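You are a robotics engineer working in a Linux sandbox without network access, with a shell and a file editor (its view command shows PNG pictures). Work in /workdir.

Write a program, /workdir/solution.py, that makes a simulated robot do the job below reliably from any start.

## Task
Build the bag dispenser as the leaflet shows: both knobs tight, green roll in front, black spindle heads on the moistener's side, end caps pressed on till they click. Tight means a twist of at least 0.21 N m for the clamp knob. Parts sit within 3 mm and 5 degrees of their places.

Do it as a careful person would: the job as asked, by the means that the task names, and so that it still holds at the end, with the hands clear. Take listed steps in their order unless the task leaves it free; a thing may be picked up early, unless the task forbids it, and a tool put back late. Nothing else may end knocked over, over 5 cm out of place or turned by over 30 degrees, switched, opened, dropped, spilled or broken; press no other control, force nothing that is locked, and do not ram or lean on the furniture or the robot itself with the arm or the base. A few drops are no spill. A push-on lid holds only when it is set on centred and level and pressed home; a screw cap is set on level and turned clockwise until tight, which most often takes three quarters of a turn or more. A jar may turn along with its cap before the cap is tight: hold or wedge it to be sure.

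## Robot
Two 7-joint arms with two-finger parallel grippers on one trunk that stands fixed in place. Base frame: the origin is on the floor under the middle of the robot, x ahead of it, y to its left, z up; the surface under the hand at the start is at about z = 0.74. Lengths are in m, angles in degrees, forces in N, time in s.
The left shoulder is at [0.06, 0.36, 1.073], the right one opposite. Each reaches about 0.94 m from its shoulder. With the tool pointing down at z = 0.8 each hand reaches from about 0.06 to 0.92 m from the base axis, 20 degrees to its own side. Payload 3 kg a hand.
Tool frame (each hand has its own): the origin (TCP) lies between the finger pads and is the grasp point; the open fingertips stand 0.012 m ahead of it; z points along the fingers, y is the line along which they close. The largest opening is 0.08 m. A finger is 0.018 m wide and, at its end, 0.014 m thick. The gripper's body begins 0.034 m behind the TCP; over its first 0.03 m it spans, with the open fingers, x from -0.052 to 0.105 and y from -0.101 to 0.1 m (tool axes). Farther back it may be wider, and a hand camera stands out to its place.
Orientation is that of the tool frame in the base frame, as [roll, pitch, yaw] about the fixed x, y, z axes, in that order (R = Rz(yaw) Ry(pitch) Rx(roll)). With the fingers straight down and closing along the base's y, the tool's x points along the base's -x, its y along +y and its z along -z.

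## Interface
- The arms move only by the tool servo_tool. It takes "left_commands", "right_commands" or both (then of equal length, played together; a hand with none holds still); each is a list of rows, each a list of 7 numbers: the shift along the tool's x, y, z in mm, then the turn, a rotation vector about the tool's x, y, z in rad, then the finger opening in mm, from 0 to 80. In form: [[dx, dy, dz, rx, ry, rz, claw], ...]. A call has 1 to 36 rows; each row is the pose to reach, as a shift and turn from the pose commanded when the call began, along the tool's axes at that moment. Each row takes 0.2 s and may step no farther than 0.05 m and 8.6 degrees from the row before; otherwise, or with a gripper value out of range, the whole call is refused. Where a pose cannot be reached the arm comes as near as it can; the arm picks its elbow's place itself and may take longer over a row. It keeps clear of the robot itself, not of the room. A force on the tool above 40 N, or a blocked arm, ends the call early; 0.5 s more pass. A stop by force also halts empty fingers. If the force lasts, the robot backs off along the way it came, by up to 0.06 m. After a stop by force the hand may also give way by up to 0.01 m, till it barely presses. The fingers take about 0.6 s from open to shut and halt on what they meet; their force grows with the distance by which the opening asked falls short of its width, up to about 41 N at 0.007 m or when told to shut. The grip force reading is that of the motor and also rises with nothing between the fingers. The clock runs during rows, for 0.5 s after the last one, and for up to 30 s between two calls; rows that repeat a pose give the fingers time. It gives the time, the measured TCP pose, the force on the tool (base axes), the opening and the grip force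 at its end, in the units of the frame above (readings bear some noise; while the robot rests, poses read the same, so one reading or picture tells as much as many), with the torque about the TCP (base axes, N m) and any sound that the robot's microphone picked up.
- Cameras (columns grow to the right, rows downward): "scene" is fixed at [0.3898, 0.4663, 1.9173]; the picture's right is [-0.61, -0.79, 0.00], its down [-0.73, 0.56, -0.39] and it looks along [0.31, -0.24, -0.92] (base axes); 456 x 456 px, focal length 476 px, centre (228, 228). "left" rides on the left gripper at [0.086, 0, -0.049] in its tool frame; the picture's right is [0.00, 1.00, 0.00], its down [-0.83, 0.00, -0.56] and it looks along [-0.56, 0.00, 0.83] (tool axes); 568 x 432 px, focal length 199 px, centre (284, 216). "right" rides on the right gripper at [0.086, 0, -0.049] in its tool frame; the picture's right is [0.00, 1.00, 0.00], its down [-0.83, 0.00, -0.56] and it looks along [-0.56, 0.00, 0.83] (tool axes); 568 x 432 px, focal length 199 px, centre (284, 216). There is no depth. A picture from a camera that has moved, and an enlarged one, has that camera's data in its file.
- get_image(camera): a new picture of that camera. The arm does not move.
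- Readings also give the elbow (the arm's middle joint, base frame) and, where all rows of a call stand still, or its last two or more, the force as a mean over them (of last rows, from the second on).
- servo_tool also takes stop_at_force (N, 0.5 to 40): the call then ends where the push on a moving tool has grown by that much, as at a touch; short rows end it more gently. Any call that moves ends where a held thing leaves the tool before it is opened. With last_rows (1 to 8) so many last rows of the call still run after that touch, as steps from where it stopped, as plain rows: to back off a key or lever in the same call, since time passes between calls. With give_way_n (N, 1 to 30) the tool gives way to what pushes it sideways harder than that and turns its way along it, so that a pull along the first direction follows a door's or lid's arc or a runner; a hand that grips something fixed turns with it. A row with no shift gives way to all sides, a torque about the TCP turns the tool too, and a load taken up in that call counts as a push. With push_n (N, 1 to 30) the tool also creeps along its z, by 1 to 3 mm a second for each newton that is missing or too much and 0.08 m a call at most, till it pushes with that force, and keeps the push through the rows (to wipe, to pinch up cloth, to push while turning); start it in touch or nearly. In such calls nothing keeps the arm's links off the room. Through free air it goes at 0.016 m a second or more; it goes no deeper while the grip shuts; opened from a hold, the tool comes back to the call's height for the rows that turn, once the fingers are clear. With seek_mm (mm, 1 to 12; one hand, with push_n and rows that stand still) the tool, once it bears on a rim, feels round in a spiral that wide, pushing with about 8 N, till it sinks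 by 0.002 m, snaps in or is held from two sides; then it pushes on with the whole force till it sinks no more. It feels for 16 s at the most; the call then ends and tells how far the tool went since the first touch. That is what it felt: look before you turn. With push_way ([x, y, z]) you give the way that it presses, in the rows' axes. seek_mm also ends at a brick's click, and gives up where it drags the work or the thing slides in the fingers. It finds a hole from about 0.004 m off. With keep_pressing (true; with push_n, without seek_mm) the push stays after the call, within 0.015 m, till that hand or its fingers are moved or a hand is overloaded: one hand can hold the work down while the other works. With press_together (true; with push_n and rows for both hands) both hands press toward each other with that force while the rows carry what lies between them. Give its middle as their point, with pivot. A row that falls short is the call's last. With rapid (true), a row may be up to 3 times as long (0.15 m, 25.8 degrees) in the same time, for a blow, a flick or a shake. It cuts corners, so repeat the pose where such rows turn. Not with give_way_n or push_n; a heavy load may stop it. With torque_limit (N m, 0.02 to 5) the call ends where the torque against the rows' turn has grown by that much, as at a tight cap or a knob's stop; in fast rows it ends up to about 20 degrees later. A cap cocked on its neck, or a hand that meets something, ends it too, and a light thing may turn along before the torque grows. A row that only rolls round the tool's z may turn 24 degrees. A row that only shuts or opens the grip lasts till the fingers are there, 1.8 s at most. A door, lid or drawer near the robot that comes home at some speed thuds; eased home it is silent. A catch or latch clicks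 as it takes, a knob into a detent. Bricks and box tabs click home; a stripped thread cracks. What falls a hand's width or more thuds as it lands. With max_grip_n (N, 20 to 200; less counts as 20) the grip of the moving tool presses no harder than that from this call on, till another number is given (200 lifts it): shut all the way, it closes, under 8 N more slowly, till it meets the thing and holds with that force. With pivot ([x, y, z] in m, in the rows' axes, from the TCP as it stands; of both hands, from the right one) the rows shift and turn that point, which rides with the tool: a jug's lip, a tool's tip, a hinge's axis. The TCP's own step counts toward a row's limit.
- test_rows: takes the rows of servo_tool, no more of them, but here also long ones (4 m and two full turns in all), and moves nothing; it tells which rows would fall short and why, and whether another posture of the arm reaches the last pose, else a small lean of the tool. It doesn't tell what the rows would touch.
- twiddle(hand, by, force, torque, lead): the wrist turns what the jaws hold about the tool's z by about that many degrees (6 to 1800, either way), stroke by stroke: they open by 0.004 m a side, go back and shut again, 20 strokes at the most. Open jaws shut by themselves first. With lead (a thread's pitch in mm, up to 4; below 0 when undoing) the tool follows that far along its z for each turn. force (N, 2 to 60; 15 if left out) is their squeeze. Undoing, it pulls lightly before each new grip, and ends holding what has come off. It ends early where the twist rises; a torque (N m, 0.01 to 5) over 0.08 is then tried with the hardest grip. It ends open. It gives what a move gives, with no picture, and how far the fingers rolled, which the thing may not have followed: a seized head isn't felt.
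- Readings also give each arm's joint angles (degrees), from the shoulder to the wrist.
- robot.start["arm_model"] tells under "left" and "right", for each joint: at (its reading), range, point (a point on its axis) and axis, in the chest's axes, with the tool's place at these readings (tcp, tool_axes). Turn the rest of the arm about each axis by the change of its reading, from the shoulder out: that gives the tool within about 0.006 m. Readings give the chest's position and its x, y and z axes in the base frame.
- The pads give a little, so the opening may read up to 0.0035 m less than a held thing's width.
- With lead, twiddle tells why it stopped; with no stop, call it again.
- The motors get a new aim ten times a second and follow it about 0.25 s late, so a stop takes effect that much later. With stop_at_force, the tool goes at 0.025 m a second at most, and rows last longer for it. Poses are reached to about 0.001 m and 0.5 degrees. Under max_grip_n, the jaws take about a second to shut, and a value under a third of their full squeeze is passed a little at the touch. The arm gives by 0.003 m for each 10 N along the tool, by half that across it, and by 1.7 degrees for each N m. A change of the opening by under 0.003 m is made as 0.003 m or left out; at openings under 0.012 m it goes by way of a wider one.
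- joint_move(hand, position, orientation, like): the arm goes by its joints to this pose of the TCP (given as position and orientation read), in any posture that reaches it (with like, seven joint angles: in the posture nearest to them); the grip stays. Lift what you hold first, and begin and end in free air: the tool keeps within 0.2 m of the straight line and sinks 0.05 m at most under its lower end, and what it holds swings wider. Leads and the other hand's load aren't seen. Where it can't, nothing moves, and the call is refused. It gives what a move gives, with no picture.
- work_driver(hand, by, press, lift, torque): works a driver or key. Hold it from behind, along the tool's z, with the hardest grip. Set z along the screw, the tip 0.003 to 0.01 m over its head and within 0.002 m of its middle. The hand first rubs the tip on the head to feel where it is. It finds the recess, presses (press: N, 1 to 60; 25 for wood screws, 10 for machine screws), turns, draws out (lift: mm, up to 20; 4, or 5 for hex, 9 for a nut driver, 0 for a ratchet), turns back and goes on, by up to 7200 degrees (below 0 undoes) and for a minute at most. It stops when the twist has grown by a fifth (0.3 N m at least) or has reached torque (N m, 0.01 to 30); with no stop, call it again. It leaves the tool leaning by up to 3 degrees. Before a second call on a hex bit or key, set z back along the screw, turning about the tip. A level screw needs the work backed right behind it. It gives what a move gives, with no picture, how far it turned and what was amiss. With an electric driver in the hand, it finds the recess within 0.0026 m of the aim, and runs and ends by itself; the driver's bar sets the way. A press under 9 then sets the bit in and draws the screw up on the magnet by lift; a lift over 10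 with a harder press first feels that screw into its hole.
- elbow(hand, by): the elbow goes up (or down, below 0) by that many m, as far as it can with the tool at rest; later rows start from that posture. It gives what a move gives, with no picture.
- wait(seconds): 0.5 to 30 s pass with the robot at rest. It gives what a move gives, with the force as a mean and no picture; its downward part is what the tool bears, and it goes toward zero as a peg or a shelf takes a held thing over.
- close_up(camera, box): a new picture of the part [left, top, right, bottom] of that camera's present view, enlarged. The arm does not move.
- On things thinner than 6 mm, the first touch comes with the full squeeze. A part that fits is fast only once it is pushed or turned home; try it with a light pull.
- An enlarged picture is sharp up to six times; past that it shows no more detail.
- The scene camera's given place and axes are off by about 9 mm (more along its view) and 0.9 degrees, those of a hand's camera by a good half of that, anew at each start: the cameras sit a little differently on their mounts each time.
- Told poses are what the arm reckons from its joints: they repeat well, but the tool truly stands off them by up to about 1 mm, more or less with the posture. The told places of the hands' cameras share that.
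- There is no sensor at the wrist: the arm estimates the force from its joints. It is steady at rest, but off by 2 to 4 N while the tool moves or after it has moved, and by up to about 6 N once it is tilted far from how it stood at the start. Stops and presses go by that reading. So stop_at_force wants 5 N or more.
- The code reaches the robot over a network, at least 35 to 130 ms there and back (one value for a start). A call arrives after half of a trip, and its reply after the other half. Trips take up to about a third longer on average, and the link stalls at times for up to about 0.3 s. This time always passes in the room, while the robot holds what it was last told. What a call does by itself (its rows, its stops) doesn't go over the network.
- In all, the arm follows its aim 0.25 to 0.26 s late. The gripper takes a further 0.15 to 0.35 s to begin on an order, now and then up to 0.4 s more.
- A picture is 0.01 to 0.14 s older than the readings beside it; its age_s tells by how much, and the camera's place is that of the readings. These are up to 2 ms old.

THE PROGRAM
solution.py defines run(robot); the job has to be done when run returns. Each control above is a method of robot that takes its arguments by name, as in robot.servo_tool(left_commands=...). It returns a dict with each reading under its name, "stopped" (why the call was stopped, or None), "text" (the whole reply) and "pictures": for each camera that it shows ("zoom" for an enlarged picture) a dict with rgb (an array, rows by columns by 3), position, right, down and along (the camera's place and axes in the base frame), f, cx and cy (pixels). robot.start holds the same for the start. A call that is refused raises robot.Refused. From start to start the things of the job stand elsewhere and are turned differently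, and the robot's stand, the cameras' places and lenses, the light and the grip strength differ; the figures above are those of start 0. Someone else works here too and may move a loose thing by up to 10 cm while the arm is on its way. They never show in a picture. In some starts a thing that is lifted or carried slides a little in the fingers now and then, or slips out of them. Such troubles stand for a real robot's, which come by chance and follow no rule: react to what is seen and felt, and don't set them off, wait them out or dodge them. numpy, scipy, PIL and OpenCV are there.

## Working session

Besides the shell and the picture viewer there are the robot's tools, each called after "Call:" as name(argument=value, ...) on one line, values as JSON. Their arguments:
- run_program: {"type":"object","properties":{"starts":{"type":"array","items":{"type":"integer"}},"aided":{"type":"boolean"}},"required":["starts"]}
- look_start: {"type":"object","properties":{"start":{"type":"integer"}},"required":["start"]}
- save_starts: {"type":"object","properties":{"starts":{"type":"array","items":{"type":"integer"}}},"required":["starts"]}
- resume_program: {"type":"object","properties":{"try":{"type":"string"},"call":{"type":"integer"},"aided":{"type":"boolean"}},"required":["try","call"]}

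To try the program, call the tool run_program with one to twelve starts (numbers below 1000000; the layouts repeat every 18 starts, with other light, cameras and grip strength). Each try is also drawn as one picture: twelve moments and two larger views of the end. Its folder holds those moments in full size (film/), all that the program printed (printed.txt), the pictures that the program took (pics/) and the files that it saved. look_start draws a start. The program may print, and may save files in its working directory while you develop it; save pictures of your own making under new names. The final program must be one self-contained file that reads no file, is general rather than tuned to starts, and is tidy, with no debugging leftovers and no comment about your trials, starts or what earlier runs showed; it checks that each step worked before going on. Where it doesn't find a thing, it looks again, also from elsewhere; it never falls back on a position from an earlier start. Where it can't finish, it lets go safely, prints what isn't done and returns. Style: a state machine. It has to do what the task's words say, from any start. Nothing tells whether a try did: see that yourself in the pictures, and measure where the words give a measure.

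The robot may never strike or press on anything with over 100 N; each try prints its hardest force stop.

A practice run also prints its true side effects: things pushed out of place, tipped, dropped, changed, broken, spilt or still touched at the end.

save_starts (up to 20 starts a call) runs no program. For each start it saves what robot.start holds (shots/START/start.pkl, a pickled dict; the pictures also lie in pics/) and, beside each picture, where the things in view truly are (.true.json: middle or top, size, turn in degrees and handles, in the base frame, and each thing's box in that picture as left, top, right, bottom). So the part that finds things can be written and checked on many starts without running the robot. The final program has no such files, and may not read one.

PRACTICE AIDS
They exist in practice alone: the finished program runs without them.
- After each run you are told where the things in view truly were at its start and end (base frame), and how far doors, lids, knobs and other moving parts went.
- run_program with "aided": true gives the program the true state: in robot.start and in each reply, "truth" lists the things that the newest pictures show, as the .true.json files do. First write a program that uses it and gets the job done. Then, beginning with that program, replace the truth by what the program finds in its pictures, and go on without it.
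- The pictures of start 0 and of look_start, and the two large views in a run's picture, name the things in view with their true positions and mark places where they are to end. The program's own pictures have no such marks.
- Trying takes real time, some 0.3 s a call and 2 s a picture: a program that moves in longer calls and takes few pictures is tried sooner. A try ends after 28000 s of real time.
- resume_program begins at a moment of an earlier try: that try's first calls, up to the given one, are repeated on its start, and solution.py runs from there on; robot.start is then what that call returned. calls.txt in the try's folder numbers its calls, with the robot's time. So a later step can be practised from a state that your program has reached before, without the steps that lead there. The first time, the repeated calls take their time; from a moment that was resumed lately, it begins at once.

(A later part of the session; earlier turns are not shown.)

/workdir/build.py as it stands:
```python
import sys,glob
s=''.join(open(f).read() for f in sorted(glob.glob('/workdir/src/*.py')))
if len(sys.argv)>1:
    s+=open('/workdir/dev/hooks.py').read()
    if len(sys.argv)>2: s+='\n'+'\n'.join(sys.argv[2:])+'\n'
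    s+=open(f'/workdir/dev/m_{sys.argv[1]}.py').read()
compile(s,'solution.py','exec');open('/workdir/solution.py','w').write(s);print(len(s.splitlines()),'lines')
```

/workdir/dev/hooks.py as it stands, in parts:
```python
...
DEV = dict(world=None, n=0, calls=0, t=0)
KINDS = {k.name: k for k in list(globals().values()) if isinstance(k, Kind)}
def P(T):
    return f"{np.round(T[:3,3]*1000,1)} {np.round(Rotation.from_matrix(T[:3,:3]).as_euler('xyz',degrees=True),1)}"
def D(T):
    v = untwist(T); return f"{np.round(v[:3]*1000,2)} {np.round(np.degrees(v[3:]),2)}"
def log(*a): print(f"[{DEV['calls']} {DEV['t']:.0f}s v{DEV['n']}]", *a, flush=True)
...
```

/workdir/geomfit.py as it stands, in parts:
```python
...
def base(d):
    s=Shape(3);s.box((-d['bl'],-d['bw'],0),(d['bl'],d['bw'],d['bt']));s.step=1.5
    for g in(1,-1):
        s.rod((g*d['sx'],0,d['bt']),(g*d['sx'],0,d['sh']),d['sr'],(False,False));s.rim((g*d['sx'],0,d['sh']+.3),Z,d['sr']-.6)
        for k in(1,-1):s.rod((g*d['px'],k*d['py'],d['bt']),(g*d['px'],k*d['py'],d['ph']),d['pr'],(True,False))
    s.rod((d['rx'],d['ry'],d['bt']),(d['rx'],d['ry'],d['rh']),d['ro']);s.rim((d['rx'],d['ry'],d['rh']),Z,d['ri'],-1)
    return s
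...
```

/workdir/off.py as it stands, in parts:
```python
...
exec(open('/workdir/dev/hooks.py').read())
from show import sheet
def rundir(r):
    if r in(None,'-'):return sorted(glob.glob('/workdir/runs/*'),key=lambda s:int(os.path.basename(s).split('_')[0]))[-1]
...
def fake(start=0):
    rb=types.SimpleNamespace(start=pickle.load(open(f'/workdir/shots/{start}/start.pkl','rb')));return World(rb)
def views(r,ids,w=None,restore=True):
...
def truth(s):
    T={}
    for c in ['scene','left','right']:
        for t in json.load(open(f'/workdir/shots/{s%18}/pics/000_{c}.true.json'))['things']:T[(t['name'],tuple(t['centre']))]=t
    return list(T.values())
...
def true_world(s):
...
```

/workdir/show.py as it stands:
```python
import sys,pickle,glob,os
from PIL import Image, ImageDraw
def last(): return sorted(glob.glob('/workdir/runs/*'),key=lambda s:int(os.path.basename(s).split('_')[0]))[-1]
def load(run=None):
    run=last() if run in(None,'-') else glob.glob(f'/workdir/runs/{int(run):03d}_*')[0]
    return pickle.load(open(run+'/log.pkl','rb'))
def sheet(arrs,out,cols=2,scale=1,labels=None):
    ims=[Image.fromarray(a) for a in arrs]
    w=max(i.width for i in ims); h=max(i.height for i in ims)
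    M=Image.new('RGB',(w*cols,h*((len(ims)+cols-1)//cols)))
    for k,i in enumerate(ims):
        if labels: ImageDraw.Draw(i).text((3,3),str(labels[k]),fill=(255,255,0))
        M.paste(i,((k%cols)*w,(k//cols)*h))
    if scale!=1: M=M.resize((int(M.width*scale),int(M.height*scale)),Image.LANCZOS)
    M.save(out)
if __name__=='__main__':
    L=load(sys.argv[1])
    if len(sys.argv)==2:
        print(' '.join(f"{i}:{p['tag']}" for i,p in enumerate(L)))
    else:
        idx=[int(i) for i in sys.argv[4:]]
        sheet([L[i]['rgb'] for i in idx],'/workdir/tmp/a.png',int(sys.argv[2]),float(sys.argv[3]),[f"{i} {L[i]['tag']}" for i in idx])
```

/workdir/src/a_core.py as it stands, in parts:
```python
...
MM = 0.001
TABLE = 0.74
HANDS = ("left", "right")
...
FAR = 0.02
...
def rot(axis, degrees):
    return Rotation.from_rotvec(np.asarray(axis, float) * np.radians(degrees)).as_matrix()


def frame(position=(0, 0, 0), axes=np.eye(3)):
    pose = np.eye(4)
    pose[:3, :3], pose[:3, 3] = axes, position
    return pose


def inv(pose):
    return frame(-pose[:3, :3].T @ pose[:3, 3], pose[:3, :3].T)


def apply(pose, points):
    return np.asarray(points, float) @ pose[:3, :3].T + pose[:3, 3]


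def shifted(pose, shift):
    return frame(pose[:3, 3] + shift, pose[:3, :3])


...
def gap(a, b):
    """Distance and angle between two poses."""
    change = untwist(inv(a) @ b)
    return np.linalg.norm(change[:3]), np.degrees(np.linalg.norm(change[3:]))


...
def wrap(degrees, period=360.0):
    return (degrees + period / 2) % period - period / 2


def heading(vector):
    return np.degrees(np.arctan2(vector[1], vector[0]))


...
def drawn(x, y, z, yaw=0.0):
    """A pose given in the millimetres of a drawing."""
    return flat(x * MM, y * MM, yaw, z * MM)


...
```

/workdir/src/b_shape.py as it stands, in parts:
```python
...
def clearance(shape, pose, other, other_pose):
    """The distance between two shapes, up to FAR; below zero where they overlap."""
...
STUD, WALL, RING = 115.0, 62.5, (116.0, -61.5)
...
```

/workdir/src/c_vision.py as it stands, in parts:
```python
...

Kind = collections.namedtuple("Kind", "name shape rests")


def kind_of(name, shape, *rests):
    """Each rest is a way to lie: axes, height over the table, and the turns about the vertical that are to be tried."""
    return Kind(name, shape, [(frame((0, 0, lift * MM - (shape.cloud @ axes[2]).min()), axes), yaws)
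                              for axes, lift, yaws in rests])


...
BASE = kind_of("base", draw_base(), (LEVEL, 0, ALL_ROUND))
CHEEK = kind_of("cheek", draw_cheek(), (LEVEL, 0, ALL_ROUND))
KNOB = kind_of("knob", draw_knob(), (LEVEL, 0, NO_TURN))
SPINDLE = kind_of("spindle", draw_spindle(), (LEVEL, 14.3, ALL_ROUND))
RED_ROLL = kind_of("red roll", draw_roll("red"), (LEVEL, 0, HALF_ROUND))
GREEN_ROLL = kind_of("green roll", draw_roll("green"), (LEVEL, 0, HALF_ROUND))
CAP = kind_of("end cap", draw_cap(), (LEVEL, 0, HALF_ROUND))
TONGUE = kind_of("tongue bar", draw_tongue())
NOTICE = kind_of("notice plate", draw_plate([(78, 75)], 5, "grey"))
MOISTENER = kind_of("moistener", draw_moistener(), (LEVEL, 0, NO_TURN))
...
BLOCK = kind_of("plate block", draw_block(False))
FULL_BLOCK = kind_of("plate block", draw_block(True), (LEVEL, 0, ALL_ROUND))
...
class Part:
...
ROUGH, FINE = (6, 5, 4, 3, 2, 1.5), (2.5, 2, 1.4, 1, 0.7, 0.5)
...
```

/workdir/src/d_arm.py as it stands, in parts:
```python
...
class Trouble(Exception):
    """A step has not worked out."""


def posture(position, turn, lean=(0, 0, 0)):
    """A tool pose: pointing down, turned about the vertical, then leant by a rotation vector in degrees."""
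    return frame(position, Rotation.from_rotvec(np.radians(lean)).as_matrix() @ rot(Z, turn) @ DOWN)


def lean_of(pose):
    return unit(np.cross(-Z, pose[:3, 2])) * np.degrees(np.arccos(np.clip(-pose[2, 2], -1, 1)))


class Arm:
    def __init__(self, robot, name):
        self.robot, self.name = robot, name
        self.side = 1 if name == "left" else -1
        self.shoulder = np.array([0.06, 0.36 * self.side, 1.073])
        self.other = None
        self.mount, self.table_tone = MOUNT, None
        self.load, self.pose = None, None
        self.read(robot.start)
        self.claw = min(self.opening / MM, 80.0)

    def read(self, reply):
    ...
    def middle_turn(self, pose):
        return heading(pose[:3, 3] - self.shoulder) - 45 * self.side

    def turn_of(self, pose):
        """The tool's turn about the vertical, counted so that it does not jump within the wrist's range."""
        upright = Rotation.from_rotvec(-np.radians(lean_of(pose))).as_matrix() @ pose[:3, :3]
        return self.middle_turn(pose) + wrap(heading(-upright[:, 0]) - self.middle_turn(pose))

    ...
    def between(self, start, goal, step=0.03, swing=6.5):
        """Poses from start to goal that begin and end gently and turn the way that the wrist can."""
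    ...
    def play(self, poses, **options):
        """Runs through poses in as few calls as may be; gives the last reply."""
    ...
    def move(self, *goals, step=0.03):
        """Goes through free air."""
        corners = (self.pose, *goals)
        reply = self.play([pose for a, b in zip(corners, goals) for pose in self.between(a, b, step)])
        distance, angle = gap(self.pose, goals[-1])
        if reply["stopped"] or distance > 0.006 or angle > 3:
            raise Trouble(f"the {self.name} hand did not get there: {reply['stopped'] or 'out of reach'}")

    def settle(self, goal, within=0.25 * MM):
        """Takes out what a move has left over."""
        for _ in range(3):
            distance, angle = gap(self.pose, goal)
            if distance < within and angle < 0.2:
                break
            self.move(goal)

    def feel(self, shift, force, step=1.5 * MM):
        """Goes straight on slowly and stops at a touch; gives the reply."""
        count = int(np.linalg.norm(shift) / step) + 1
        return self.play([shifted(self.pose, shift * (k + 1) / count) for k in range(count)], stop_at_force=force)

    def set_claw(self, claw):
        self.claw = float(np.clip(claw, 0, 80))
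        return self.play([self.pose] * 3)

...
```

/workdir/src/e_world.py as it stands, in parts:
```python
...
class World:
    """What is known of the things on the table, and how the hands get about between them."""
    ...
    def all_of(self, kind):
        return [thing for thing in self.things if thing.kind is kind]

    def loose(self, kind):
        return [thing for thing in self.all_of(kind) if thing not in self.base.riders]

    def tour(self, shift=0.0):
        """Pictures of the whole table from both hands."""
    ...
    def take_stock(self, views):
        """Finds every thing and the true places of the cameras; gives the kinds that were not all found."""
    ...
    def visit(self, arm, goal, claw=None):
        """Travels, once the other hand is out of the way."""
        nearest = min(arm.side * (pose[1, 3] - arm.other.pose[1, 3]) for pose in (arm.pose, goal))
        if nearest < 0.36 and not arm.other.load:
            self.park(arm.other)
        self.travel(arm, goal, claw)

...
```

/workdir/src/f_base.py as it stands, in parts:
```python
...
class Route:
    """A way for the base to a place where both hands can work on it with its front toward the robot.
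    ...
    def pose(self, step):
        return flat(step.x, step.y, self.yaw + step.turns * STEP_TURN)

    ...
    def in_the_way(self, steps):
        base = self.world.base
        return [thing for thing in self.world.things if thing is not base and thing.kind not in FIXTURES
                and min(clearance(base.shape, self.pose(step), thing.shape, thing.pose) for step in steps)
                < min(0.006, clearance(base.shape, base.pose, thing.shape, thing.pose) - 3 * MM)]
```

```bash
cd /workdir; git init -q 2>/dev/null; printf 'runs/\nshots/\ntmp/\npics/\nstart0/\n__pycache__/\n' > .gitignore; mv src/f_base.py src/g_base.py; cat > src/f_handling.py <<'E'


# ---------------------------------------------------------------- picking and placing

Grip = collections.namedtuple("Grip", "pose width spare cost")
Plan = collections.namedtuple("Plan", "arm grip pick place")
HOVER = 0.065


def grips(points, closing, width, spare, tilts=(0, 12, -12, 25, -25, 40, -40)):
    """Grips from above on points of a drawing, the first point being the best, with the camera on either side."""
    found = []
    for (rank, point), sign, tilt in itertools.product(enumerate(points), (1, -1), tilts):
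        fingers = rot(closing, tilt) @ -Z
        axes = np.column_stack([np.cross(sign * closing, fingers), sign * closing, fingers])
        found.append(Grip(frame(np.array(point) * MM, axes), width * MM, spare * MM, 0.4 * rank))
    return found


GRIPS = {
    CHEEK: grips([(0, 0, 75), (0, 20, 75), (0, -20, 75), (0, 40, 75), (0, -40, 75)], X, 5, 28),
    KNOB: grips([(0, 0, 27.5)], Y, 29.5, 16),
    SPINDLE: grips([(-10.5, 0, 3.5)], Y, 23.5, 14),
    RED_ROLL: grips([(0, 0, 4)], Y, 51.6, 14),
    GREEN_ROLL: grips([(0, 0, 4)], Y, 51.6, 14),
    CAP: grips([(-0.5, 0, 3)], Y, 22.4, 16),
    NOTICE: grips([(0, 0, 65)], Y, 5, 18),
    TONGUE: grips([(0, 0, 27.5)], Y, 4.6, 18),
    MOISTENER: grips([(0, 0, 23)], Y, 40, 14),
}
ROUND_ABOUT = {KNOB: Z, MOISTENER: Z, SPINDLE: X, CAP: X, RED_ROLL: X, GREEN_ROLL: X}
REVERSIBLE = (RED_ROLL, GREEN_ROLL, TONGUE)


def alike(kind, pose):
    """The poses in which a part looks and works the same."""
    axis, turns = ROUND_ABOUT.get(kind), [np.eye(3)]
    if axis is not None:
        upright = np.degrees(np.arctan2(-pose[2, 1], pose[2, 2])) if axis is X else 0.0
        turns = [rot(axis, upright + angle) for angle in range(0, 360, 15)]
    if kind in REVERSIBLE:
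        turns += [turn @ rot(Z, 180) for turn in turns]
    return [pose @ frame(axes=turn) for turn in turns]


class Handler(World):
    """Takes parts up, carries them and puts them down."""

    def ranked(self, arm, tools, extras=itertools.repeat(0.0)):
        """The tool poses that are in reach, cheapest first."""
        found = []
        for tool, extra in zip(tools, extras):
            if tool[2, 2] < -0.6:
                strain = arm.strain(tool)
                if strain < 1:
                    found.append((extra + 2 * (1 + tool[2, 2]) ** 0.5 + strain + abs(arm.turn_of(tool) - arm.middle_turn(tool)) / 500, tool))
        return sorted(found, key=lambda option: option[0])

    def first_clear(self, arm, options, opening, skip=(), needs=None):
        """The cheapest option that the hand can come down to."""
        best = np.inf, None
        for cost, tool in options:
            if cost >= best[0]:
                break
            room = min(self.room(arm, tool @ drawn(0, 0, -back), opening, skip) for back in (0, 15, 35))
            cost += 60 * max(0.0, 0.005 - room)
            if room > 1.5 * MM and cost < best[0] and (needs is None or needs(arm, tool)):
                best = cost, tool
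        return best

    def picks(self, arm, part, grip):
        tools = [pose @ grip.pose for pose in alike(part.kind, part.pose)]
        if part.kind is not CHEEK:
            return self.ranked(arm, tools)
        swings = (0, 10, -10, 20, -20, 30, -30, 38, -38)
        return self.ranked(arm, [tools[0] @ frame(axes=rot(grip.pose[:3, :3].T @ Y, swing)) for swing in swings],
                           [abs(swing) / 40 for swing in swings])

    def choose(self, part, target, arms=None, options=None, needs=None):
        """The best hand and grip with which a part can be taken from where it is and put at a target."""
        drafts = []
        for arm, grip in itertools.product(arms or self.arms, options or GRIPS[part.kind]):
            picks = self.picks(arm, part, grip)
            places = picks and self.ranked(arm, [pose @ grip.pose for pose in alike(part.kind, target)])
            if places:
                drafts.append((grip.cost + picks[0][0] + places[0][0], arm, grip, picks, places))
        best = np.inf, None
        for bound, arm, grip, picks, places in sorted(drafts, key=lambda draft: draft[0]):
            if bound < best[0]:
                cost_there, place = self.first_clear(arm, places, grip.width + 0.004, [part], needs)
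                cost_here, pick = self.first_clear(arm, picks, grip.width + grip.spare) if cost_there < np.inf else (np.inf, None)
                if grip.cost + cost_here + cost_there < best[0]:
                    best = grip.cost + cost_here + cost_there, Plan(arm, grip, pick, place)
        return best[1]

    def grasp(self, part, plan):
        """Looks once more from above, closes on a part and lifts it."""
        arm, grip = plan.arm, plan.grip
        relative = inv(part.pose) @ plan.pick
        self.visit(arm, plan.pick @ drawn(0, 0, -HOVER / MM), (grip.width + grip.spare) / MM)
        before = part.pose
        if not self.measure(arm, part) or gap(before, part.pose)[0] > 0.012:
            raise Lost(part)
        tool = part.pose @ relative
        arm.move(tool @ drawn(0, 0, -35), tool, step=0.015)
        arm.settle(tool, 0.6 * MM)
        arm.set_claw(0)
        if not -0.005 < arm.opening - grip.width < 0.003:
            raise Lost(part)
        for carrier in self.things:
            carrier.riders = [rider for rider in carrier.riders if rider is not part]
        arm.load, part.holder, arm.width = part, arm, arm.opening
        if part.kind is CHEEK:
            part.pose = arm.pose @ inv(grip.pose)
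        sunk = max(0.0, TABLE - apply(part.pose, part.shape.cloud)[:, 2].min())
        arm.move(shifted(arm.pose, (0.035 + sunk) * Z), step=0.01)
        self.check_load(arm, ROUGH[1:] + FINE[2:])

    def check_load(self, arm, spreads=ROUGH[3:] + FINE[2:]):
        """Measures how a part sits in the fingers."""
        if arm.opening < arm.width - 2.5 * MM or not self.measure(arm, arm.load, spreads):
            raise Lost(arm.load)

    def release(self, arm, spare=0.005):
        """Opens a little and draws the hand back."""
        arm.set_claw((arm.opening + 2 * MM + spare) / MM)
        if arm.load:
            arm.load.holder, arm.load = None, None
        arm.move(arm.pose @ drawn(0, 0, -HOVER / MM), step=0.015)

    def tool_for(self, arm, target, like):
        """The tool pose nearest to a given one that puts the load at a target."""
        tools = [pose @ inv(arm.load.pose) @ arm.pose for pose in alike(arm.load.kind, target)]
        return min(tools, key=lambda tool: gap(tool, like)[1])

    def free_spots(self, part, pose, keep_off=()):
        """Places on the table for a part, nearest first, away from all else and from the base's way."""
        here = pose[:2, 3]
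        places = [np.array([x, y]) for x in np.arange(self.edge + 0.05, 0.9, 0.025) for y in np.arange(-0.4, 0.56, 0.025)]
        for place in sorted(places, key=lambda place: np.linalg.norm(place - here)):
            spot = shifted(pose, np.r_[place - here, 0])
            if (apply(spot, part.shape.cloud)[:, 0].min() > self.edge + 0.025 and self.distance(part.shape, spot, [part]) >= FAR
                    and all(clearance(part.shape, spot, self.base.shape, way) >= FAR for way in keep_off)):
                yield spot

    def put_down(self, arm, spot, like):
        tool = self.tool_for(arm, spot, like)
        self.visit(arm, shifted(tool, 0.025 * Z))
        self.check_load(arm)
        tool = self.tool_for(arm, spot, like)
        arm.move(shifted(tool, 0.005 * Z), step=0.01)
        arm.feel(-0.006 * Z, 7)
        part = arm.load
        self.release(arm, 0.012)
        part.pose = spot
        if not self.measure(arm, part):
            raise Lost(part)

    def set_aside(self, part, keep_off):
        for spot in itertools.islice(self.free_spots(part, part.pose, keep_off), 0, 40, 2):
            plan = self.choose(part, spot)
            if plan:
                self.grasp(part, plan)
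                return self.put_down(plan.arm, spot, plan.place)
        raise Trouble(f"there is no place to set the {part.kind.name} aside")
E
cat >> src/g_base.py <<'E'


class Hauler(Handler):
    def stud_tool(self, pose, stud, angle):
        """The tool on a stud of the base, turned by an angle against the base."""
        return posture(apply(pose, np.array([stud * STUD, 0, 25]) * MM), heading(pose[:3, 0]) + angle)

    def steps_followed(self, arm, angle, route, steps):
        """The leading steps through which one grip on a stud can go."""
        tool = self.stud_tool(self.base.pose, steps[0].stud, angle)
        if arm.strain(tool) > 1 or self.room(arm, tool, 0.024, [self.base]) < 0.005:
            return []
        for count, step in enumerate(steps):
            before, tool = tool, self.stud_tool(route.pose(step), step.stud, angle)
            if (step.stud != steps[0].stud or arm.strain(tool) > 1 or abs(arm.turn_of(tool) - arm.turn_of(before)) > 90
                    or self.room(arm, tool, 0.008, [self.base]) < 0.005):
                return steps[:count]
        return steps

    def haul(self, route, steps):
        """Takes a stud and leads the base along a route for as far as that grip will do."""
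        stud = steps[0].stud
        options = [(len(self.steps_followed(arm, angle, route, steps)) - abs(wrap(angle, 180)) / 100, arm, angle)
                   for arm in self.arms for angle in range(0, 360, 30)]
        count, arm, angle = max(options, key=lambda option: option[0])
        if count <= 0:
            raise Trouble("no hand can get at the base's stud")
        self.visit(arm, shifted(self.stud_tool(self.base.pose, stud, angle), 0.09 * Z), 24)
        if not self.measure(arm, self.base):
            raise Lost(self.base)
        tool = self.stud_tool(self.base.pose, stud, angle)
        arm.move(shifted(tool, 0.03 * Z), tool, step=0.015)
        arm.settle(tool, 0.6 * MM)
        arm.set_claw(0)
        width = arm.opening
        if not 0.004 < width < 0.011:
            raise Trouble("the fingers missed the base's stud")
        for _ in range(3):
            arm.play([shifted(arm.pose, (tool[2, 3] + 3 * MM - arm.pose[2, 3]) * Z)] * 2)
        for _ in range(30):
            leg = self.steps_followed(arm, angle, route, steps[:7]) if steps and steps[0].stud == stud else []
            if not leg:
                break
            tools = [shifted(self.stud_tool(route.pose(step), stud, angle), 3 * MM * Z) for step in leg]
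            reply = arm.play([pose for a, b in zip([arm.pose] + tools, tools) for pose in arm.between(a, b, 0.03, 10)])
            self.base.pose = route.pose(leg[-1])
            log('   haul', len(leg), arm.name, angle, arm.force, round(arm.opening*1000,1), P(arm.pose))  # DEV
            if reply["stopped"] or arm.opening < width - 2 * MM or not self.measure(arm, self.base, (12, 9) + ROUGH):
                arm.set_claw(24)
                raise Lost(self.base)
            distance, askew = gap(self.base.pose, route.pose(leg[-1]))
            log('      dev', D(inv(route.pose(leg[-1])) @ self.base.pose), round(self.base.support, 2))  # DEV
            steps = steps[len(leg):]
            if distance > 0.006 or askew > 2.5:
                route = Route(self)
                steps = route.plan(stud)
                if steps and route.in_the_way(steps[:14]):
                    break
        arm.play([shifted(arm.pose, -7 * MM * share * Z) for share in (0.3, 0.6, 1)])
        arm.set_claw(24)
        arm.move(shifted(arm.pose, 0.1 * Z), step=0.02)
        if not self.measure(arm, self.base):
            raise Lost(self.base)

    def square_base(self):
        """Does one stretch of the base's way; tells whether the base is in place."""
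        route = Route(self)
        steps = route.plan()
        if steps:
            blockers = route.in_the_way(steps)
            log('route', len(steps), [b.kind.name for b in blockers], P(self.base.pose))  # DEV
            if blockers:
                self.set_aside(blockers[0], [route.pose(step) for step in steps])
            else:
                self.haul(route, steps)
        return not steps
E
python3 - <<'E'
s=open('/workdir/src/d_arm.py').read()
s=s.replace('''    """A step has not worked out."""
''','''    """A step has not worked out."""


class Lost(Trouble):
    def __init__(self, part):
        super().__init__(f"the {part.kind.name} is not where it was thought to be")
        self.part = part
''')
s=s.replace("self.load, self.pose = None, None","self.load = self.width = self.pose = None")
open('/workdir/src/d_arm.py','w').write(s)
s=open('/workdir/src/c_vision.py').read()
s=s.replace('''Kind = collections.namedtuple("Kind", "name shape rests")


def kind_of(name, shape, *rests):
    """Each rest is a way to lie: axes, height over the table, and the turns about the vertical that are to be tried."""
    return Kind(name, shape, [(frame((0, 0, lift * MM - (shape.cloud @ axes[2]).min()), axes), yaws)
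                              for axes, lift, yaws in rests])
''','''class Kind:
    def __init__(self, name, shape, *rests):
        """Each rest is a way to lie: axes, height over the table, and the turns about the vertical to be tried."""
        self.name, self.shape = name, shape
        self.rests = [(frame((0, 0, lift * MM - (shape.cloud @ axes[2]).min()), axes), yaws) for axes, lift, yaws in rests]
''').replace("kind_of(","Kind(")
open('/workdir/src/c_vision.py','w').write(s)
s=open('/workdir/build.py').read()
s=s.replace("if len(sys.argv)>1:","if len(sys.argv)==1: s=''.join(l for l in s.splitlines(True) if not l.rstrip().endswith('# DEV'))\nelse:")
open('/workdir/build.py','w').write(s)
s=open('/workdir/off.py').read()
s=s.replace("return World(rb)","return TOP(rb)").replace("from show import sheet","from show import sheet\nTOP=[c for c in list(globals().values()) if isinstance(c,type) and issubclass(c,World)][-1]")
open('/workdir/off.py','w').write(s)
E
cat >> dev/hooks.py <<'E'
def snap(w, tag):
    """state for resume_program, keyed by the number of calls made so far"""
    idx = {id(t): k for k, t in enumerate(w.things)}
    st = dict(edge=w.edge, things=[(t.kind.name, t.kind is FULL_BLOCK, t.pose, t.holder and t.holder.name, [idx[id(r)] for r in t.riders]) for t in w.things],
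              arms=[(a.mount, a.table_tone, a.claw, a.width, a.pose, a.opening) for a in w.arms], calls=DEV['calls'], extra=w.dev_state() if hasattr(w, 'dev_state') else None)
    os.makedirs('s', exist_ok=True); pickle.dump(st, open(f"s/{DEV['calls']}.pkl", 'wb')); log('SNAP', tag)
def restore(w, path):
    st = pickle.load(open(path, 'rb')); w.edge = st['edge']; DEV['calls'] = st['calls']
    w.things = [Part(BLOCK if n == 'plate block' else KINDS[n], p) for n, full, p, h, r in st['things']]
    for t, (n, full, p, h, r) in zip(w.things, st['things']):
        t.riders = [w.things[k] for k in r]
        if h: t.holder = getattr(w, h); t.holder.load = t
    for a, v in zip(w.arms, st['arms']): a.mount, a.table_tone, a.claw, a.width, a.pose, a.opening = v
    w.base = w.all_of(BASE)[0]
    return st['extra']
_ainit = Arm.__init__
def ainit(self, robot, name):
    if name + '_position' not in robot.start:
        robot.start.update({h + k: v for h in HANDS for k, v in (('_position', [0,0,0]), ('_orientation', [0,0,0]), ('_gripper_width', 0.0), ('_contact_force', [0,0,0]), ('_torque', [0,0,0]))})
    _ainit(self, robot, name)
Arm.__init__ = ainit
_measure = World.measure
def measure(self, arm, part, *a, **k):
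    b = part.pose; ok = _measure(self, arm, part, *a, **k)
    log('   measure', arm.name, part.kind.name, 'held' if part.holder else '', round(part.support, 2), D(inv(b) @ part.pose))
    return ok
World.measure = measure
E
sed -i "s/KINDS = {k.name: k for k in list(globals().values()) if isinstance(k, Kind)}/KINDS = {k.name: k for k in list(globals().values()) if isinstance(k, Kind) and k is not FULL_BLOCK}/" dev/hooks.py
cat > dev/m_base.py <<'E'
def run(robot):
    w = Hauler(robot); views = w.tour(); print('missing', w.take_stock(views)); snap(w, 'stock')
    for k in range(10):
        if w.square_base(): break
    log('base', P(w.base.pose)); snap(w, 'base')
E
python3 build.py base; python3 - <<'E'
from off import *
import time
for s in (10,15,17):
    w=true_world(s);r=Route(w);p=r.plan()
    for b in r.in_the_way(p):
        t=time.time()
        for spot in itertools.islice(w.free_spots(b,b.pose,[r.pose(q) for q in p]),3):
            pl=w.choose(b,spot);print(s,b.kind.name,P(b.pose),P(spot),pl and (pl.arm.name,P(pl.pick)),round(time.time()-t,1))
E
```

```text
1363 lines
10 red roll [725.  280.  765.8] [  0.   0. -86.] [730.  300.  765.8] [  0.   0. -86.] None 1.4
10 red roll [725.  280.  765.8] [  0.   0. -86.] [730.  325.  765.8] [  0.   0. -86.] None 2.8
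10 red roll [725.  280.  765.8] [  0.   0. -86.] [730.  350.  765.8] [  0.   0. -86.] None 4.2
15 cheek [677.5 -87.4 740. ] [  0.   0. -64.] [ 830. -175.  740.] [  0.   0. -64.] ('right', '[677.5 -87.4 815. ] [-180.   12. -154.]') 0.4
15 cheek [677.5 -87.4 740. ] [  0.   0. -64.] [ 855. -150.  740.] [  0.   0. -64.] ('right', '[677.5 -87.4 815. ] [-180.   12. -154.]') 0.6
15 cheek [677.5 -87.4 740. ] [  0.   0. -64.] [ 830. -200.  740.] [  0.   0. -64.] ('right', '[677.5 -87.4 815. ] [-180.   12. -154.]') 0.8
17 cheek [871.  195.7 740. ] [ 0.  0. 84.] [880. 250. 740.] [ 0.  0. 84.] ('left', '[871.  195.7 815. ] [180.  25. 174.]') 0.2
17 cheek [871.  195.7 740. ] [ 0.  0. 84.] [780. 525. 740.] [ 0.  0. 84.] ('left', '[851.1 197.7 815. ] [180.  12. 174.]') 0.8
17 cheek [871.  195.7 740. ] [ 0.  0. 84.] [755. 525. 740.] [ 0.  0. 84.] ('left', '[851.1 197.7 815. ] [180.  12. 174.]') 1.0
17 red roll [639.  243.  765.8] [   0.    0. -128.] [655.  525.  765.8] [   0.    0. -128.] ('left', '[639.  243.  769.8] [180.   0.  52.]') 0.4
17 red roll [639.  243.  765.8] [   0.    0. -128.] [680.  525.  765.8] [   0.    0. -128.] ('left', '[639.  243.  769.8] [180.   0.  52.]') 0.6
17 red roll [639.  243.  765.8] [   0.    0. -128.] [655.  550.  765.8] [   0.    0. -128.] ('left', '[639.  243.  769.8] [180.   0.  52.]') 0.8
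```

```bash
cd /workdir; cat > t3.py <<'E'
from off import *
import time
def targets(b):
    return [(CHEEK,b@drawn(WALL,0,8)),(CHEEK,b@drawn(-WALL,0,8,180)),(KNOB,b@drawn(STUD,0,13)),(KNOB,b@drawn(-STUD,0,13)),
    (RED_ROLL,b@drawn(0,36,56)),(SPINDLE,b@drawn(65,36,56,180)),(GREEN_ROLL,b@drawn(0,-36,56)),(SPINDLE,b@drawn(65,-36,56,180)),
    (CAP,b@drawn(-75.5,36,56)),(CAP,b@drawn(-75.5,-36,56)),(NOTICE,b@drawn(0,72,63)),(TONGUE,b@drawn(0,-72,63)),(MOISTENER,b@drawn(*RING,8))]
for s in map(int,sys.argv[1:]) if sys.argv[1:] else range(18):
    w=true_world(s);r=Route(w);p=r.plan();w.base.pose=r.pose(p[-1]);out=[];t=time.time()
    a,b=w.all_of(RED_ROLL)[0],w.all_of(GREEN_ROLL)[0]
    gp=b.shape.distance(apply(inv(b.pose)@a.pose,a.shape.cloud)).min()
    for c in w.all_of(CAP):
        if c.pose[1,0]>0:c.pose=c.pose@drawn(0,0,0,180)
    for kind,T in targets(w.base.pose):
        L=w.loose(kind)
        if not L:out.append(kind.name+'?');continue
        L.sort(key=lambda q:np.linalg.norm(q.pose[:3,3]-T[:3,3]))
        for part in L:
            pl=w.choose(part,T)
            if pl:break
        if pl:out.append(f"{kind.name[:3]}:{pl.arm.name[0]}{np.linalg.norm(lean_of(pl.pick)):.0f}/{np.linalg.norm(lean_of(pl.place)):.0f}@{pl.arm.turn_of(pl.place):.0f}")
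        else:out.append(kind.name.upper());part=L[0]
        part.pose=T;w.base.riders.append(part)
    print(s,round(gp*1000),*out,round(time.time()-t))
E
python3 t3.py
```

```text
0 21 che:r12/12@0 che:l25/25@0 kno:l0/0@-90 kno:l25/25@-105 red:l15/0@-90 SPINDLE gre:l15/15@-90 SPINDLE END CAP END CAP NOTICE PLATE TONGUE BAR moi:r12/12@60 11
1 35 che:r12/12@2 che:l30/0@2 kno:r12/12@77 kno:l12/12@-73 red:l15/0@-88 SPINDLE gre:l0/15@-88 SPINDLE END CAP END CAP NOTICE PLATE ton:l0/0@-88 moi:r12/12@62 7
2 22 che:r10/0@1 che:l25/25@1 kno:l0/0@-89 kno:l12/12@-74 red:l19/12@-89 SPINDLE gre:l0/15@-89 SPINDLE END CAP END CAP NOTICE PLATE TONGUE BAR moi:r12/12@61 7
3 63 che:r12/12@180 CHEEK kno:r12/12@75 kno:l12/12@-75 red:l0/0@-90 SPINDLE gre:l0/15@-90 SPINDLE END CAP END CAP NOTICE PLATE ton:l0/0@-90 moi:r12/12@60 7
4 21 che:r25/25@-2 che:l12/12@-2 kno:r12/12@73 kno:l0/0@73 RED ROLL SPINDLE gre:l0/15@-92 SPINDLE END CAP END CAP not:l25/25@-92 ton:l0/0@-92 moi:r12/12@58 9
5 30 che:r0/0@-1 che:l25/25@-1 kno:r12/12@74 kno:r0/0@89 red:l0/0@-91 SPINDLE gre:l0/15@-91 SPINDLE END CAP END CAP NOTICE PLATE ton:l0/0@-91 moi:r12/12@59 6
6 24 che:r16/12@-1 che:l32/25@-181 kno:r12/12@74 kno:r12/12@89 red:l0/0@-91 SPINDLE gre:l15/15@-91 SPINDLE END CAP END CAP not:l25/25@-91 ton:l0/0@-91 moi:r12/12@59 6
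7 18 che:l32/12@-179 che:r25/25@1 kno:r12/12@76 kno:l12/12@-74 red:l15/0@-89 SPINDLE gre:l0/15@-89 SPINDLE END CAP END CAP not:l25/25@-89 ton:l0/0@-89 moi:r12/12@61 7
8 83 che:r12/12@1 che:l27/25@1 kno:r12/12@76 kno:l12/12@-74 red:l0/0@-89 SPINDLE gre:l0/15@-89 SPINDLE END CAP END CAP NOTICE PLATE TONGUE BAR moi:r12/12@61 7
9 33 che:r30/0@2 che:l25/25@2 kno:l0/0@-88 kno:l0/0@77 red:l0/0@-88 SPINDLE gre:l0/15@-88 SPINDLE END CAP END CAP NOTICE PLATE TONGUE BAR moi:r12/12@62 7
10 20 che:r25/25@-2 che:l38/0@-2 kno:r12/12@73 kno:r12/12@88 RED ROLL SPINDLE gre:l0/15@-92 SPINDLE END CAP END CAP NOTICE PLATE ton:l0/0@-92 moi:r12/12@58 8
11 45 che:r25/25@-2 che:l32/12@-2 kno:l0/0@-92 kno:l25/25@-122 red:l0/0@-92 SPINDLE gre:l0/15@-92 SPINDLE END CAP END CAP NOTICE PLATE ton:l0/0@-92 moi:r12/12@58 8
12 31 che:l0/0@-180 che:r25/25@0 kno:l0/0@-90 kno:l0/0@75 red:l0/0@-90 SPINDLE gre:l15/15@-90 SPINDLE END CAP END CAP NOTICE PLATE TONGUE BAR moi:r12/12@60 8
13 35 che:r25/25@2 che:l12/12@2 kno:l0/0@-88 kno:l0/0@77 red:l15/0@-88 SPINDLE gre:l0/15@-88 SPINDLE END CAP END CAP NOTICE PLATE ton:l0/0@-88 moi:r12/12@62 8
14 18 che:r12/12@180 che:l0/0@-0 kno:l0/0@-90 kno:r12/12@90 RED ROLL SPINDLE gre:l0/15@-90 SPINDLE END CAP END CAP not:l0/0@-90 ton:l0/0@-90 moi:r12/12@60 7
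15 30 che:r0/0@1 che:l25/25@1 kno:r12/12@76 kno:r0/0@91 RED ROLL SPINDLE gre:l0/15@-89 SPINDLE END CAP END CAP not:l12/12@-89 ton:l0/0@-89 moi:r12/12@61 8
16 133 che:l27/25@0 che:r12/12@0 kno:l12/12@-75 kno:l25/25@-90 red:l12/12@-90 SPINDLE gre:l15/15@-90 SPINDLE END CAP END CAP NOTICE PLATE TONGUE BAR moi:r12/12@60 8
17 15 che:l12/12@-182 che:r25/25@178 kno:r12/12@73 KNOB RED ROLL SPINDLE gre:l0/15@-92 SPINDLE END CAP END CAP NOTICE PLATE TONGUE BAR moi:r12/12@58 11<string>:1010: RuntimeWarning: invalid value encountered in scalar power
```

```bash
cd /workdir; python3 - <<'E'
s=open('src/f_handling.py').read()
s=s.replace("(-10.5, 0, 3.5)","(-12.5, 0, 6)").replace("(-0.5, 0, 3)","(-2, 0, 6)")
s=s.replace('''GRIPS = {''','''ROLL_GRIPS = [grip._replace(spare=spare * MM, cost=grip.cost + cost) for spare, cost in ((14, 0), (6, 0.2))
              for grip in grips([(0, 0, 5), (-14, 0, 5), (14, 0, 5)], Y, 51.6, 0, (0, 12, -12))]
GRIPS = {''').replace("grips([(0, 0, 4)], Y, 51.6, 14)","ROLL_GRIPS")
s=s.replace("2 * (1 + tool[2, 2]) ** 0.5","np.linalg.norm(lean_of(tool)) / 35")
s=s.replace('''        best = np.inf, None
        for bound,''','''        best, yielding = (np.inf, None), self.yielding(part)
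        for bound,''')
s=s.replace('''                cost_here, pick = self.first_clear(arm, picks, grip.width + grip.spare) if cost_there < np.inf else (np.inf, None)
''','''                if cost_there == np.inf:
                    continue
                cost_here, pick = self.first_clear(arm, picks, grip.width + grip.spare)
                if pick is None and yielding and grip.spare < 0.01:
                    cost_here, pick = self.first_clear(arm, [(cost + 2, tool) for cost, tool in picks], grip.width + grip.spare, yielding)
''')
s=s.replace('''    def choose(self''','''    def yielding(self, part):
        """A roll next to a roll makes way for a finger that comes down between them."""
        rolls = self.loose(RED_ROLL) + self.loose(GREEN_ROLL)
        return [roll for roll in rolls if roll is not part] if part in rolls else []

    def choose(self''')
open('src/f_handling.py','w').write(s)
E
python3 t3.py 3 4 10 17; python3 -c "
from off import *
for t in truth(3):print(t['name'],t['centre'],t['yaw']) if 'cheek' in t['name'] else 0"; python3 build.py base
```

```text
3 63 che:r12/12@180 CHEEK kno:r12/12@75 kno:l12/12@-75 red:l0/0@-90 spi:r0/0@90 gre:l0/15@-90 spi:r0/0@90 end:l0/0@-90 end:l0/0@-90 NOTICE PLATE ton:l0/0@-90 moi:r12/12@60 4
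4 21 che:r25/25@-2 che:l12/12@-2 kno:r12/12@73 kno:l0/0@73 red:l15/0@-92 spi:r0/0@88 gre:l0/15@-92 spi:r0/0@88 end:l0/0@-92 END CAP not:l25/25@-92 ton:l0/0@-92 moi:r12/12@58 7
10 20 che:r25/25@-2 che:l38/0@-2 kno:l0/0@-92 kno:r12/12@88 red:l15/0@-92 spi:r0/0@88 gre:l0/15@-92 spi:r0/0@88 end:l0/0@-92 END CAP NOTICE PLATE ton:l0/0@-92 moi:r12/12@58 6
17 15 che:l12/12@-182 che:r12/12@178 kno:r12/12@73 KNOB RED ROLL spi:r0/0@88 gre:l0/15@-92 spi:r0/0@88 end:l0/0@-92 END CAP NOTICE PLATE TONGUE BAR moi:r12/12@58 16
dispenser cheek [0.864, -0.235, 0.782] 66.0
dispenser cheek [0.958, 0.385, 0.782] -8.0
1374 lines
```

Call:
run_program(starts=[0,15])

```text
start 0: the program crashed; ended at 83 s after 34 calls; force stops 0; side effects: none; picture: runs/012_start0/film.png
truly, at the start (base frame, m): dispenser base middle [0.756, 0.109, 0.754], turned -5.0 degrees; dispenser cheek middle [0.857, -0.126, 0.782], turned -49.0 degrees; dispenser cheek middle [0.913, 0.34, 0.782], turned 88.0 degrees; green produce roll middle [0.632, 0.389, 0.765], turned -177.0 degrees; roll spindle middle [0.664, -0.306, 0.766], turned -178.0 degrees; red produce roll middle [0.717, 0.39, 0.765], turned -164.0 degrees; roll spindle middle [0.724, -0.306, 0.766], turned -178.0 degrees; tongue bar middle [0.9, 0.507, 0.771], turned -102.0 degrees; notice plate middle [0.954, 0.496, 0.785], turned -102.0 degrees; finger moistener middle [0.816, -0.339, 0.756], turned -91.0 degrees; clamp knob middle [0.651, -0.091, 0.755], turned -1.0 degrees; clamp knob middle [0.704, -0.175, 0.755], turned -112.0 degrees; end cap middle [0.601, 0.556, 0.751], turned -156.0 degrees; end cap middle [0.823, 0.528, 0.751], turned -178.0 degrees; spindle rest middle [0.694, -0.294, 0.754], turned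 -90.0 degrees
truly, at the end (base frame, m): dispenser base middle [0.78, 0.06, 0.754], turned 5.0 degrees; dispenser cheek middle [0.857, -0.126, 0.782], turned -49.0 degrees; dispenser cheek middle [0.913, 0.34, 0.782], turned 88.0 degrees; green produce roll middle [0.632, 0.389, 0.765], turned -177.0 degrees; roll spindle middle [0.664, -0.306, 0.766], turned -178.0 degrees; red produce roll middle [0.717, 0.39, 0.765], turned -164.0 degrees; roll spindle middle [0.724, -0.306, 0.766], turned -178.0 degrees; tongue bar middle [0.9, 0.507, 0.771], turned -102.0 degrees; notice plate middle [0.954, 0.496, 0.785], turned -102.0 degrees; finger moistener middle [0.816, -0.339, 0.756], turned -91.0 degrees; clamp knob middle [0.651, -0.091, 0.755], turned -1.0 degrees; clamp knob middle [0.704, -0.175, 0.755], turned -112.0 degrees; end cap middle [0.601, 0.556, 0.751], turned -156.0 degrees; end cap middle [0.823, 0.528, 0.751], turned -178.0 degrees; spindle rest middle [0.694, -0.294, 0.754], turned -90.0 degrees; bread bag roll middle [0.674, -0.637, 0.762], turned 0.0 degrees
missing []
[18 40s v8] SNAP stock
[18 40s v8] route 49 [] [755.7 109.6 740. ] [ 0.   0.  -5.1]
[20 61s v9]    measure left base  0.6 [0.46 0.69 0.  ] [ 0.    0.   -0.15]
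[29 76s v9]    haul 7 left 0 [-9.4  3.8 -9.6] 7.4 [720.3 145.6 768.1] [180.   -0.1 164.7]
[30 76s v10]    measure left base  0.73 [-0.21  0.72  0.  ] [ 0.  0. -0.]
[30 76s v10]       dev [-0.21  0.72  0.  ] [ 0.  0. -0.] 0.73
[31 79s v10]    haul 7 left 0 [ 7.8  2.6 -7.8] 7.4 [675.6  51.  772.8] [-180.     0.9 -174.8]
[32 79s v11]    measure left base  0.83 [10.87 -0.53  0.  ] [ 0.    0.   -0.05]
[32 79s v11]       dev [10.87 -0.53  0.  ] [ 0.    0.   -0.05] 0.83
[33 82s v11]     left servo_tool {} [634.   47.1 768.8] [-179.9   -0.3 -175.3] F [-0.3 -0.5 -0.3] M [-0.11  0.02 -0.04] w 0.0 31.2 | stopped in row 6 (left hand): the held thing left the tool; the commanded pose is now the measured one {'stopped in row 6 (left hand)': 'the held thing left the tool; the commanded pose is now the measured one'}
[33 82s v11]    haul 7 left 0 [-0.3 -0.5 -0.3] 0.0 [634.   47.1 768.8] [-179.9   -0.3 -175.3]
Traceback (most recent call last):
  File "solution.py", line 1373, in run
    if w.square_base(): break
       ~~~~~~~~~~~~~^^
  File "solution.py", line 1304, in square_base
    self.haul(route, steps)
    ~~~~~~~~~^^^^^^^^^^^^^^
  File "solution.py", line 1279, in haul
    raise Lost(self.base)
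<run_path>.Lost: the base is not where it was thought to be

start 15: the program crashed; ended at 112 s after 48 calls; force stops 0; side effects: none; picture: runs/012_start15/film.png
truly, at the start (base frame, m): dispenser base middle [0.761, 0.071, 0.754], turned -179.0 degrees; dispenser cheek middle [0.69, -0.113, 0.782], turned -64.0 degrees; dispenser cheek middle [0.881, 0.225, 0.782], turned 88.0 degrees; green produce roll middle [0.635, 0.328, 0.765], turned -174.0 degrees; roll spindle middle [0.635, -0.393, 0.766], turned 173.0 degrees; red produce roll middle [0.723, 0.322, 0.765], turned 179.0 degrees; roll spindle middle [0.694, -0.403, 0.766], turned 173.0 degrees; tongue bar middle [0.808, 0.389, 0.771], turned -103.0 degrees; notice plate middle [0.863, 0.376, 0.785], turned -103.0 degrees; finger moistener middle [0.829, -0.451, 0.756], turned -42.0 degrees; clamp knob middle [0.647, -0.226, 0.755], turned -17.0 degrees; clamp knob middle [0.786, -0.275, 0.755], turned -103.0 degrees; end cap middle [0.68, 0.467, 0.751], turned 177.0 degrees; end cap middle [0.673, 0.417, 0.751], turned 168.0 degrees; plate block middle [0.835, 0.382, 0.75], turned -103.0 degrees; spindle rest middle [0.666, -0.386, 0.754], turned -99.0 degrees
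truly, at the end (base frame, m): dispenser base middle [0.725, 0.071, 0.754], turned -178.0 degrees; dispenser cheek middle [0.838, -0.35, 0.782], turned -63.0 degrees; dispenser cheek middle [0.881, 0.225, 0.782], turned 88.0 degrees; green produce roll middle [0.635, 0.328, 0.765], turned -174.0 degrees; roll spindle middle [0.635, -0.393, 0.766], turned 173.0 degrees; red produce roll middle [0.723, 0.322, 0.765], turned 179.0 degrees; roll spindle middle [0.694, -0.403, 0.766], turned 173.0 degrees; tongue bar middle [0.808, 0.389, 0.771], turned -103.0 degrees; notice plate middle [0.863, 0.376, 0.785], turned -103.0 degrees; finger moistener middle [0.829, -0.451, 0.756], turned -42.0 degrees; clamp knob middle [0.647, -0.226, 0.755], turned -17.0 degrees; clamp knob middle [0.786, -0.275, 0.755], turned -103.0 degrees; leaflet middle [1.025, -0.29, 0.873], turned -77.0 degrees; spindle rest middle [0.666, -0.386, 0.754], turned -99.0 degrees; plate block middle [0.835, 0.382, 0.75], turned -103.0 degrees; freezer sticker box middle [0.809, -0.733, 0.77], turned -87.0 degrees
missing []
[18 40s v8] SNAP stock
[18 40s v8] route 31 ['cheek'] [760.5  71.  740. ] [   0.     0.  -178.6]
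[21 69s v9]    measure right cheek  0.81 [ 0.15 -0.5   0.  ] [0.   0.   0.01]
[28 78s v10]    measure right cheek held 0.84 [ 0.35  2.51 -0.77] [ 0.22 -0.04  0.08]
[30 82s v11]    measure right cheek held 0.83 [-0.04  0.07  0.25] [-0.04  0.03  0.  ]
[32 85s v11]     right servo_tool {'stop_at_force': 7} [ 824.4 -325.3  814.9] [-180.    -0.4 -153.4] F [ 0.1 -1.9 -0.6] M [ 0.07 -0.08  0.23] w 5.0 46.1 | None {}
[35 88s v12]    measure right cheek  0.88 [-0.55 -1.66  0.  ] [0.   0.   0.31]
[35 88s v12] route 24 [] [760.5  71.  740. ] [   0.     0.  -178.6]
[38 98s v13]    measure left base  0.82 [ 0.79 -0.31  0.  ] [0.   0.   0.14]
[47 110s v13]     left servo_tool {} [581.9  65.8 773.5] [-179.8   -0.2    1.6] F [ 1.6 -0.8 -1.1] M [0.23 0.08 0.02] w 0.0 35.4 | stopped in row 9 (left hand): the held thing left the tool; the commanded pose is now the measured one {'stopped in row 9 (left hand)': 'the held thing left the tool; the commanded pose is now the measured one'}
[47 110s v13]    haul 7 left 0 [ 1.6 -0.8 -1.1] 0.0 [581.9  65.8 773.5] [-179.8   -0.2    1.6]
Traceback (most recent call last):
  File "solution.py", line 1373, in run
    if w.square_base(): break
       ~~~~~~~~~~~~~^^
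  File "solution.py", line 1304, in square_base
    self.haul(route, steps)
    ~~~~~~~~~^^^^^^^^^^^^^^
  File "solution.py", line 1279, in haul
    raise Lost(self.base)
<run_path>.Lost: the base is not where it was thought to be
```

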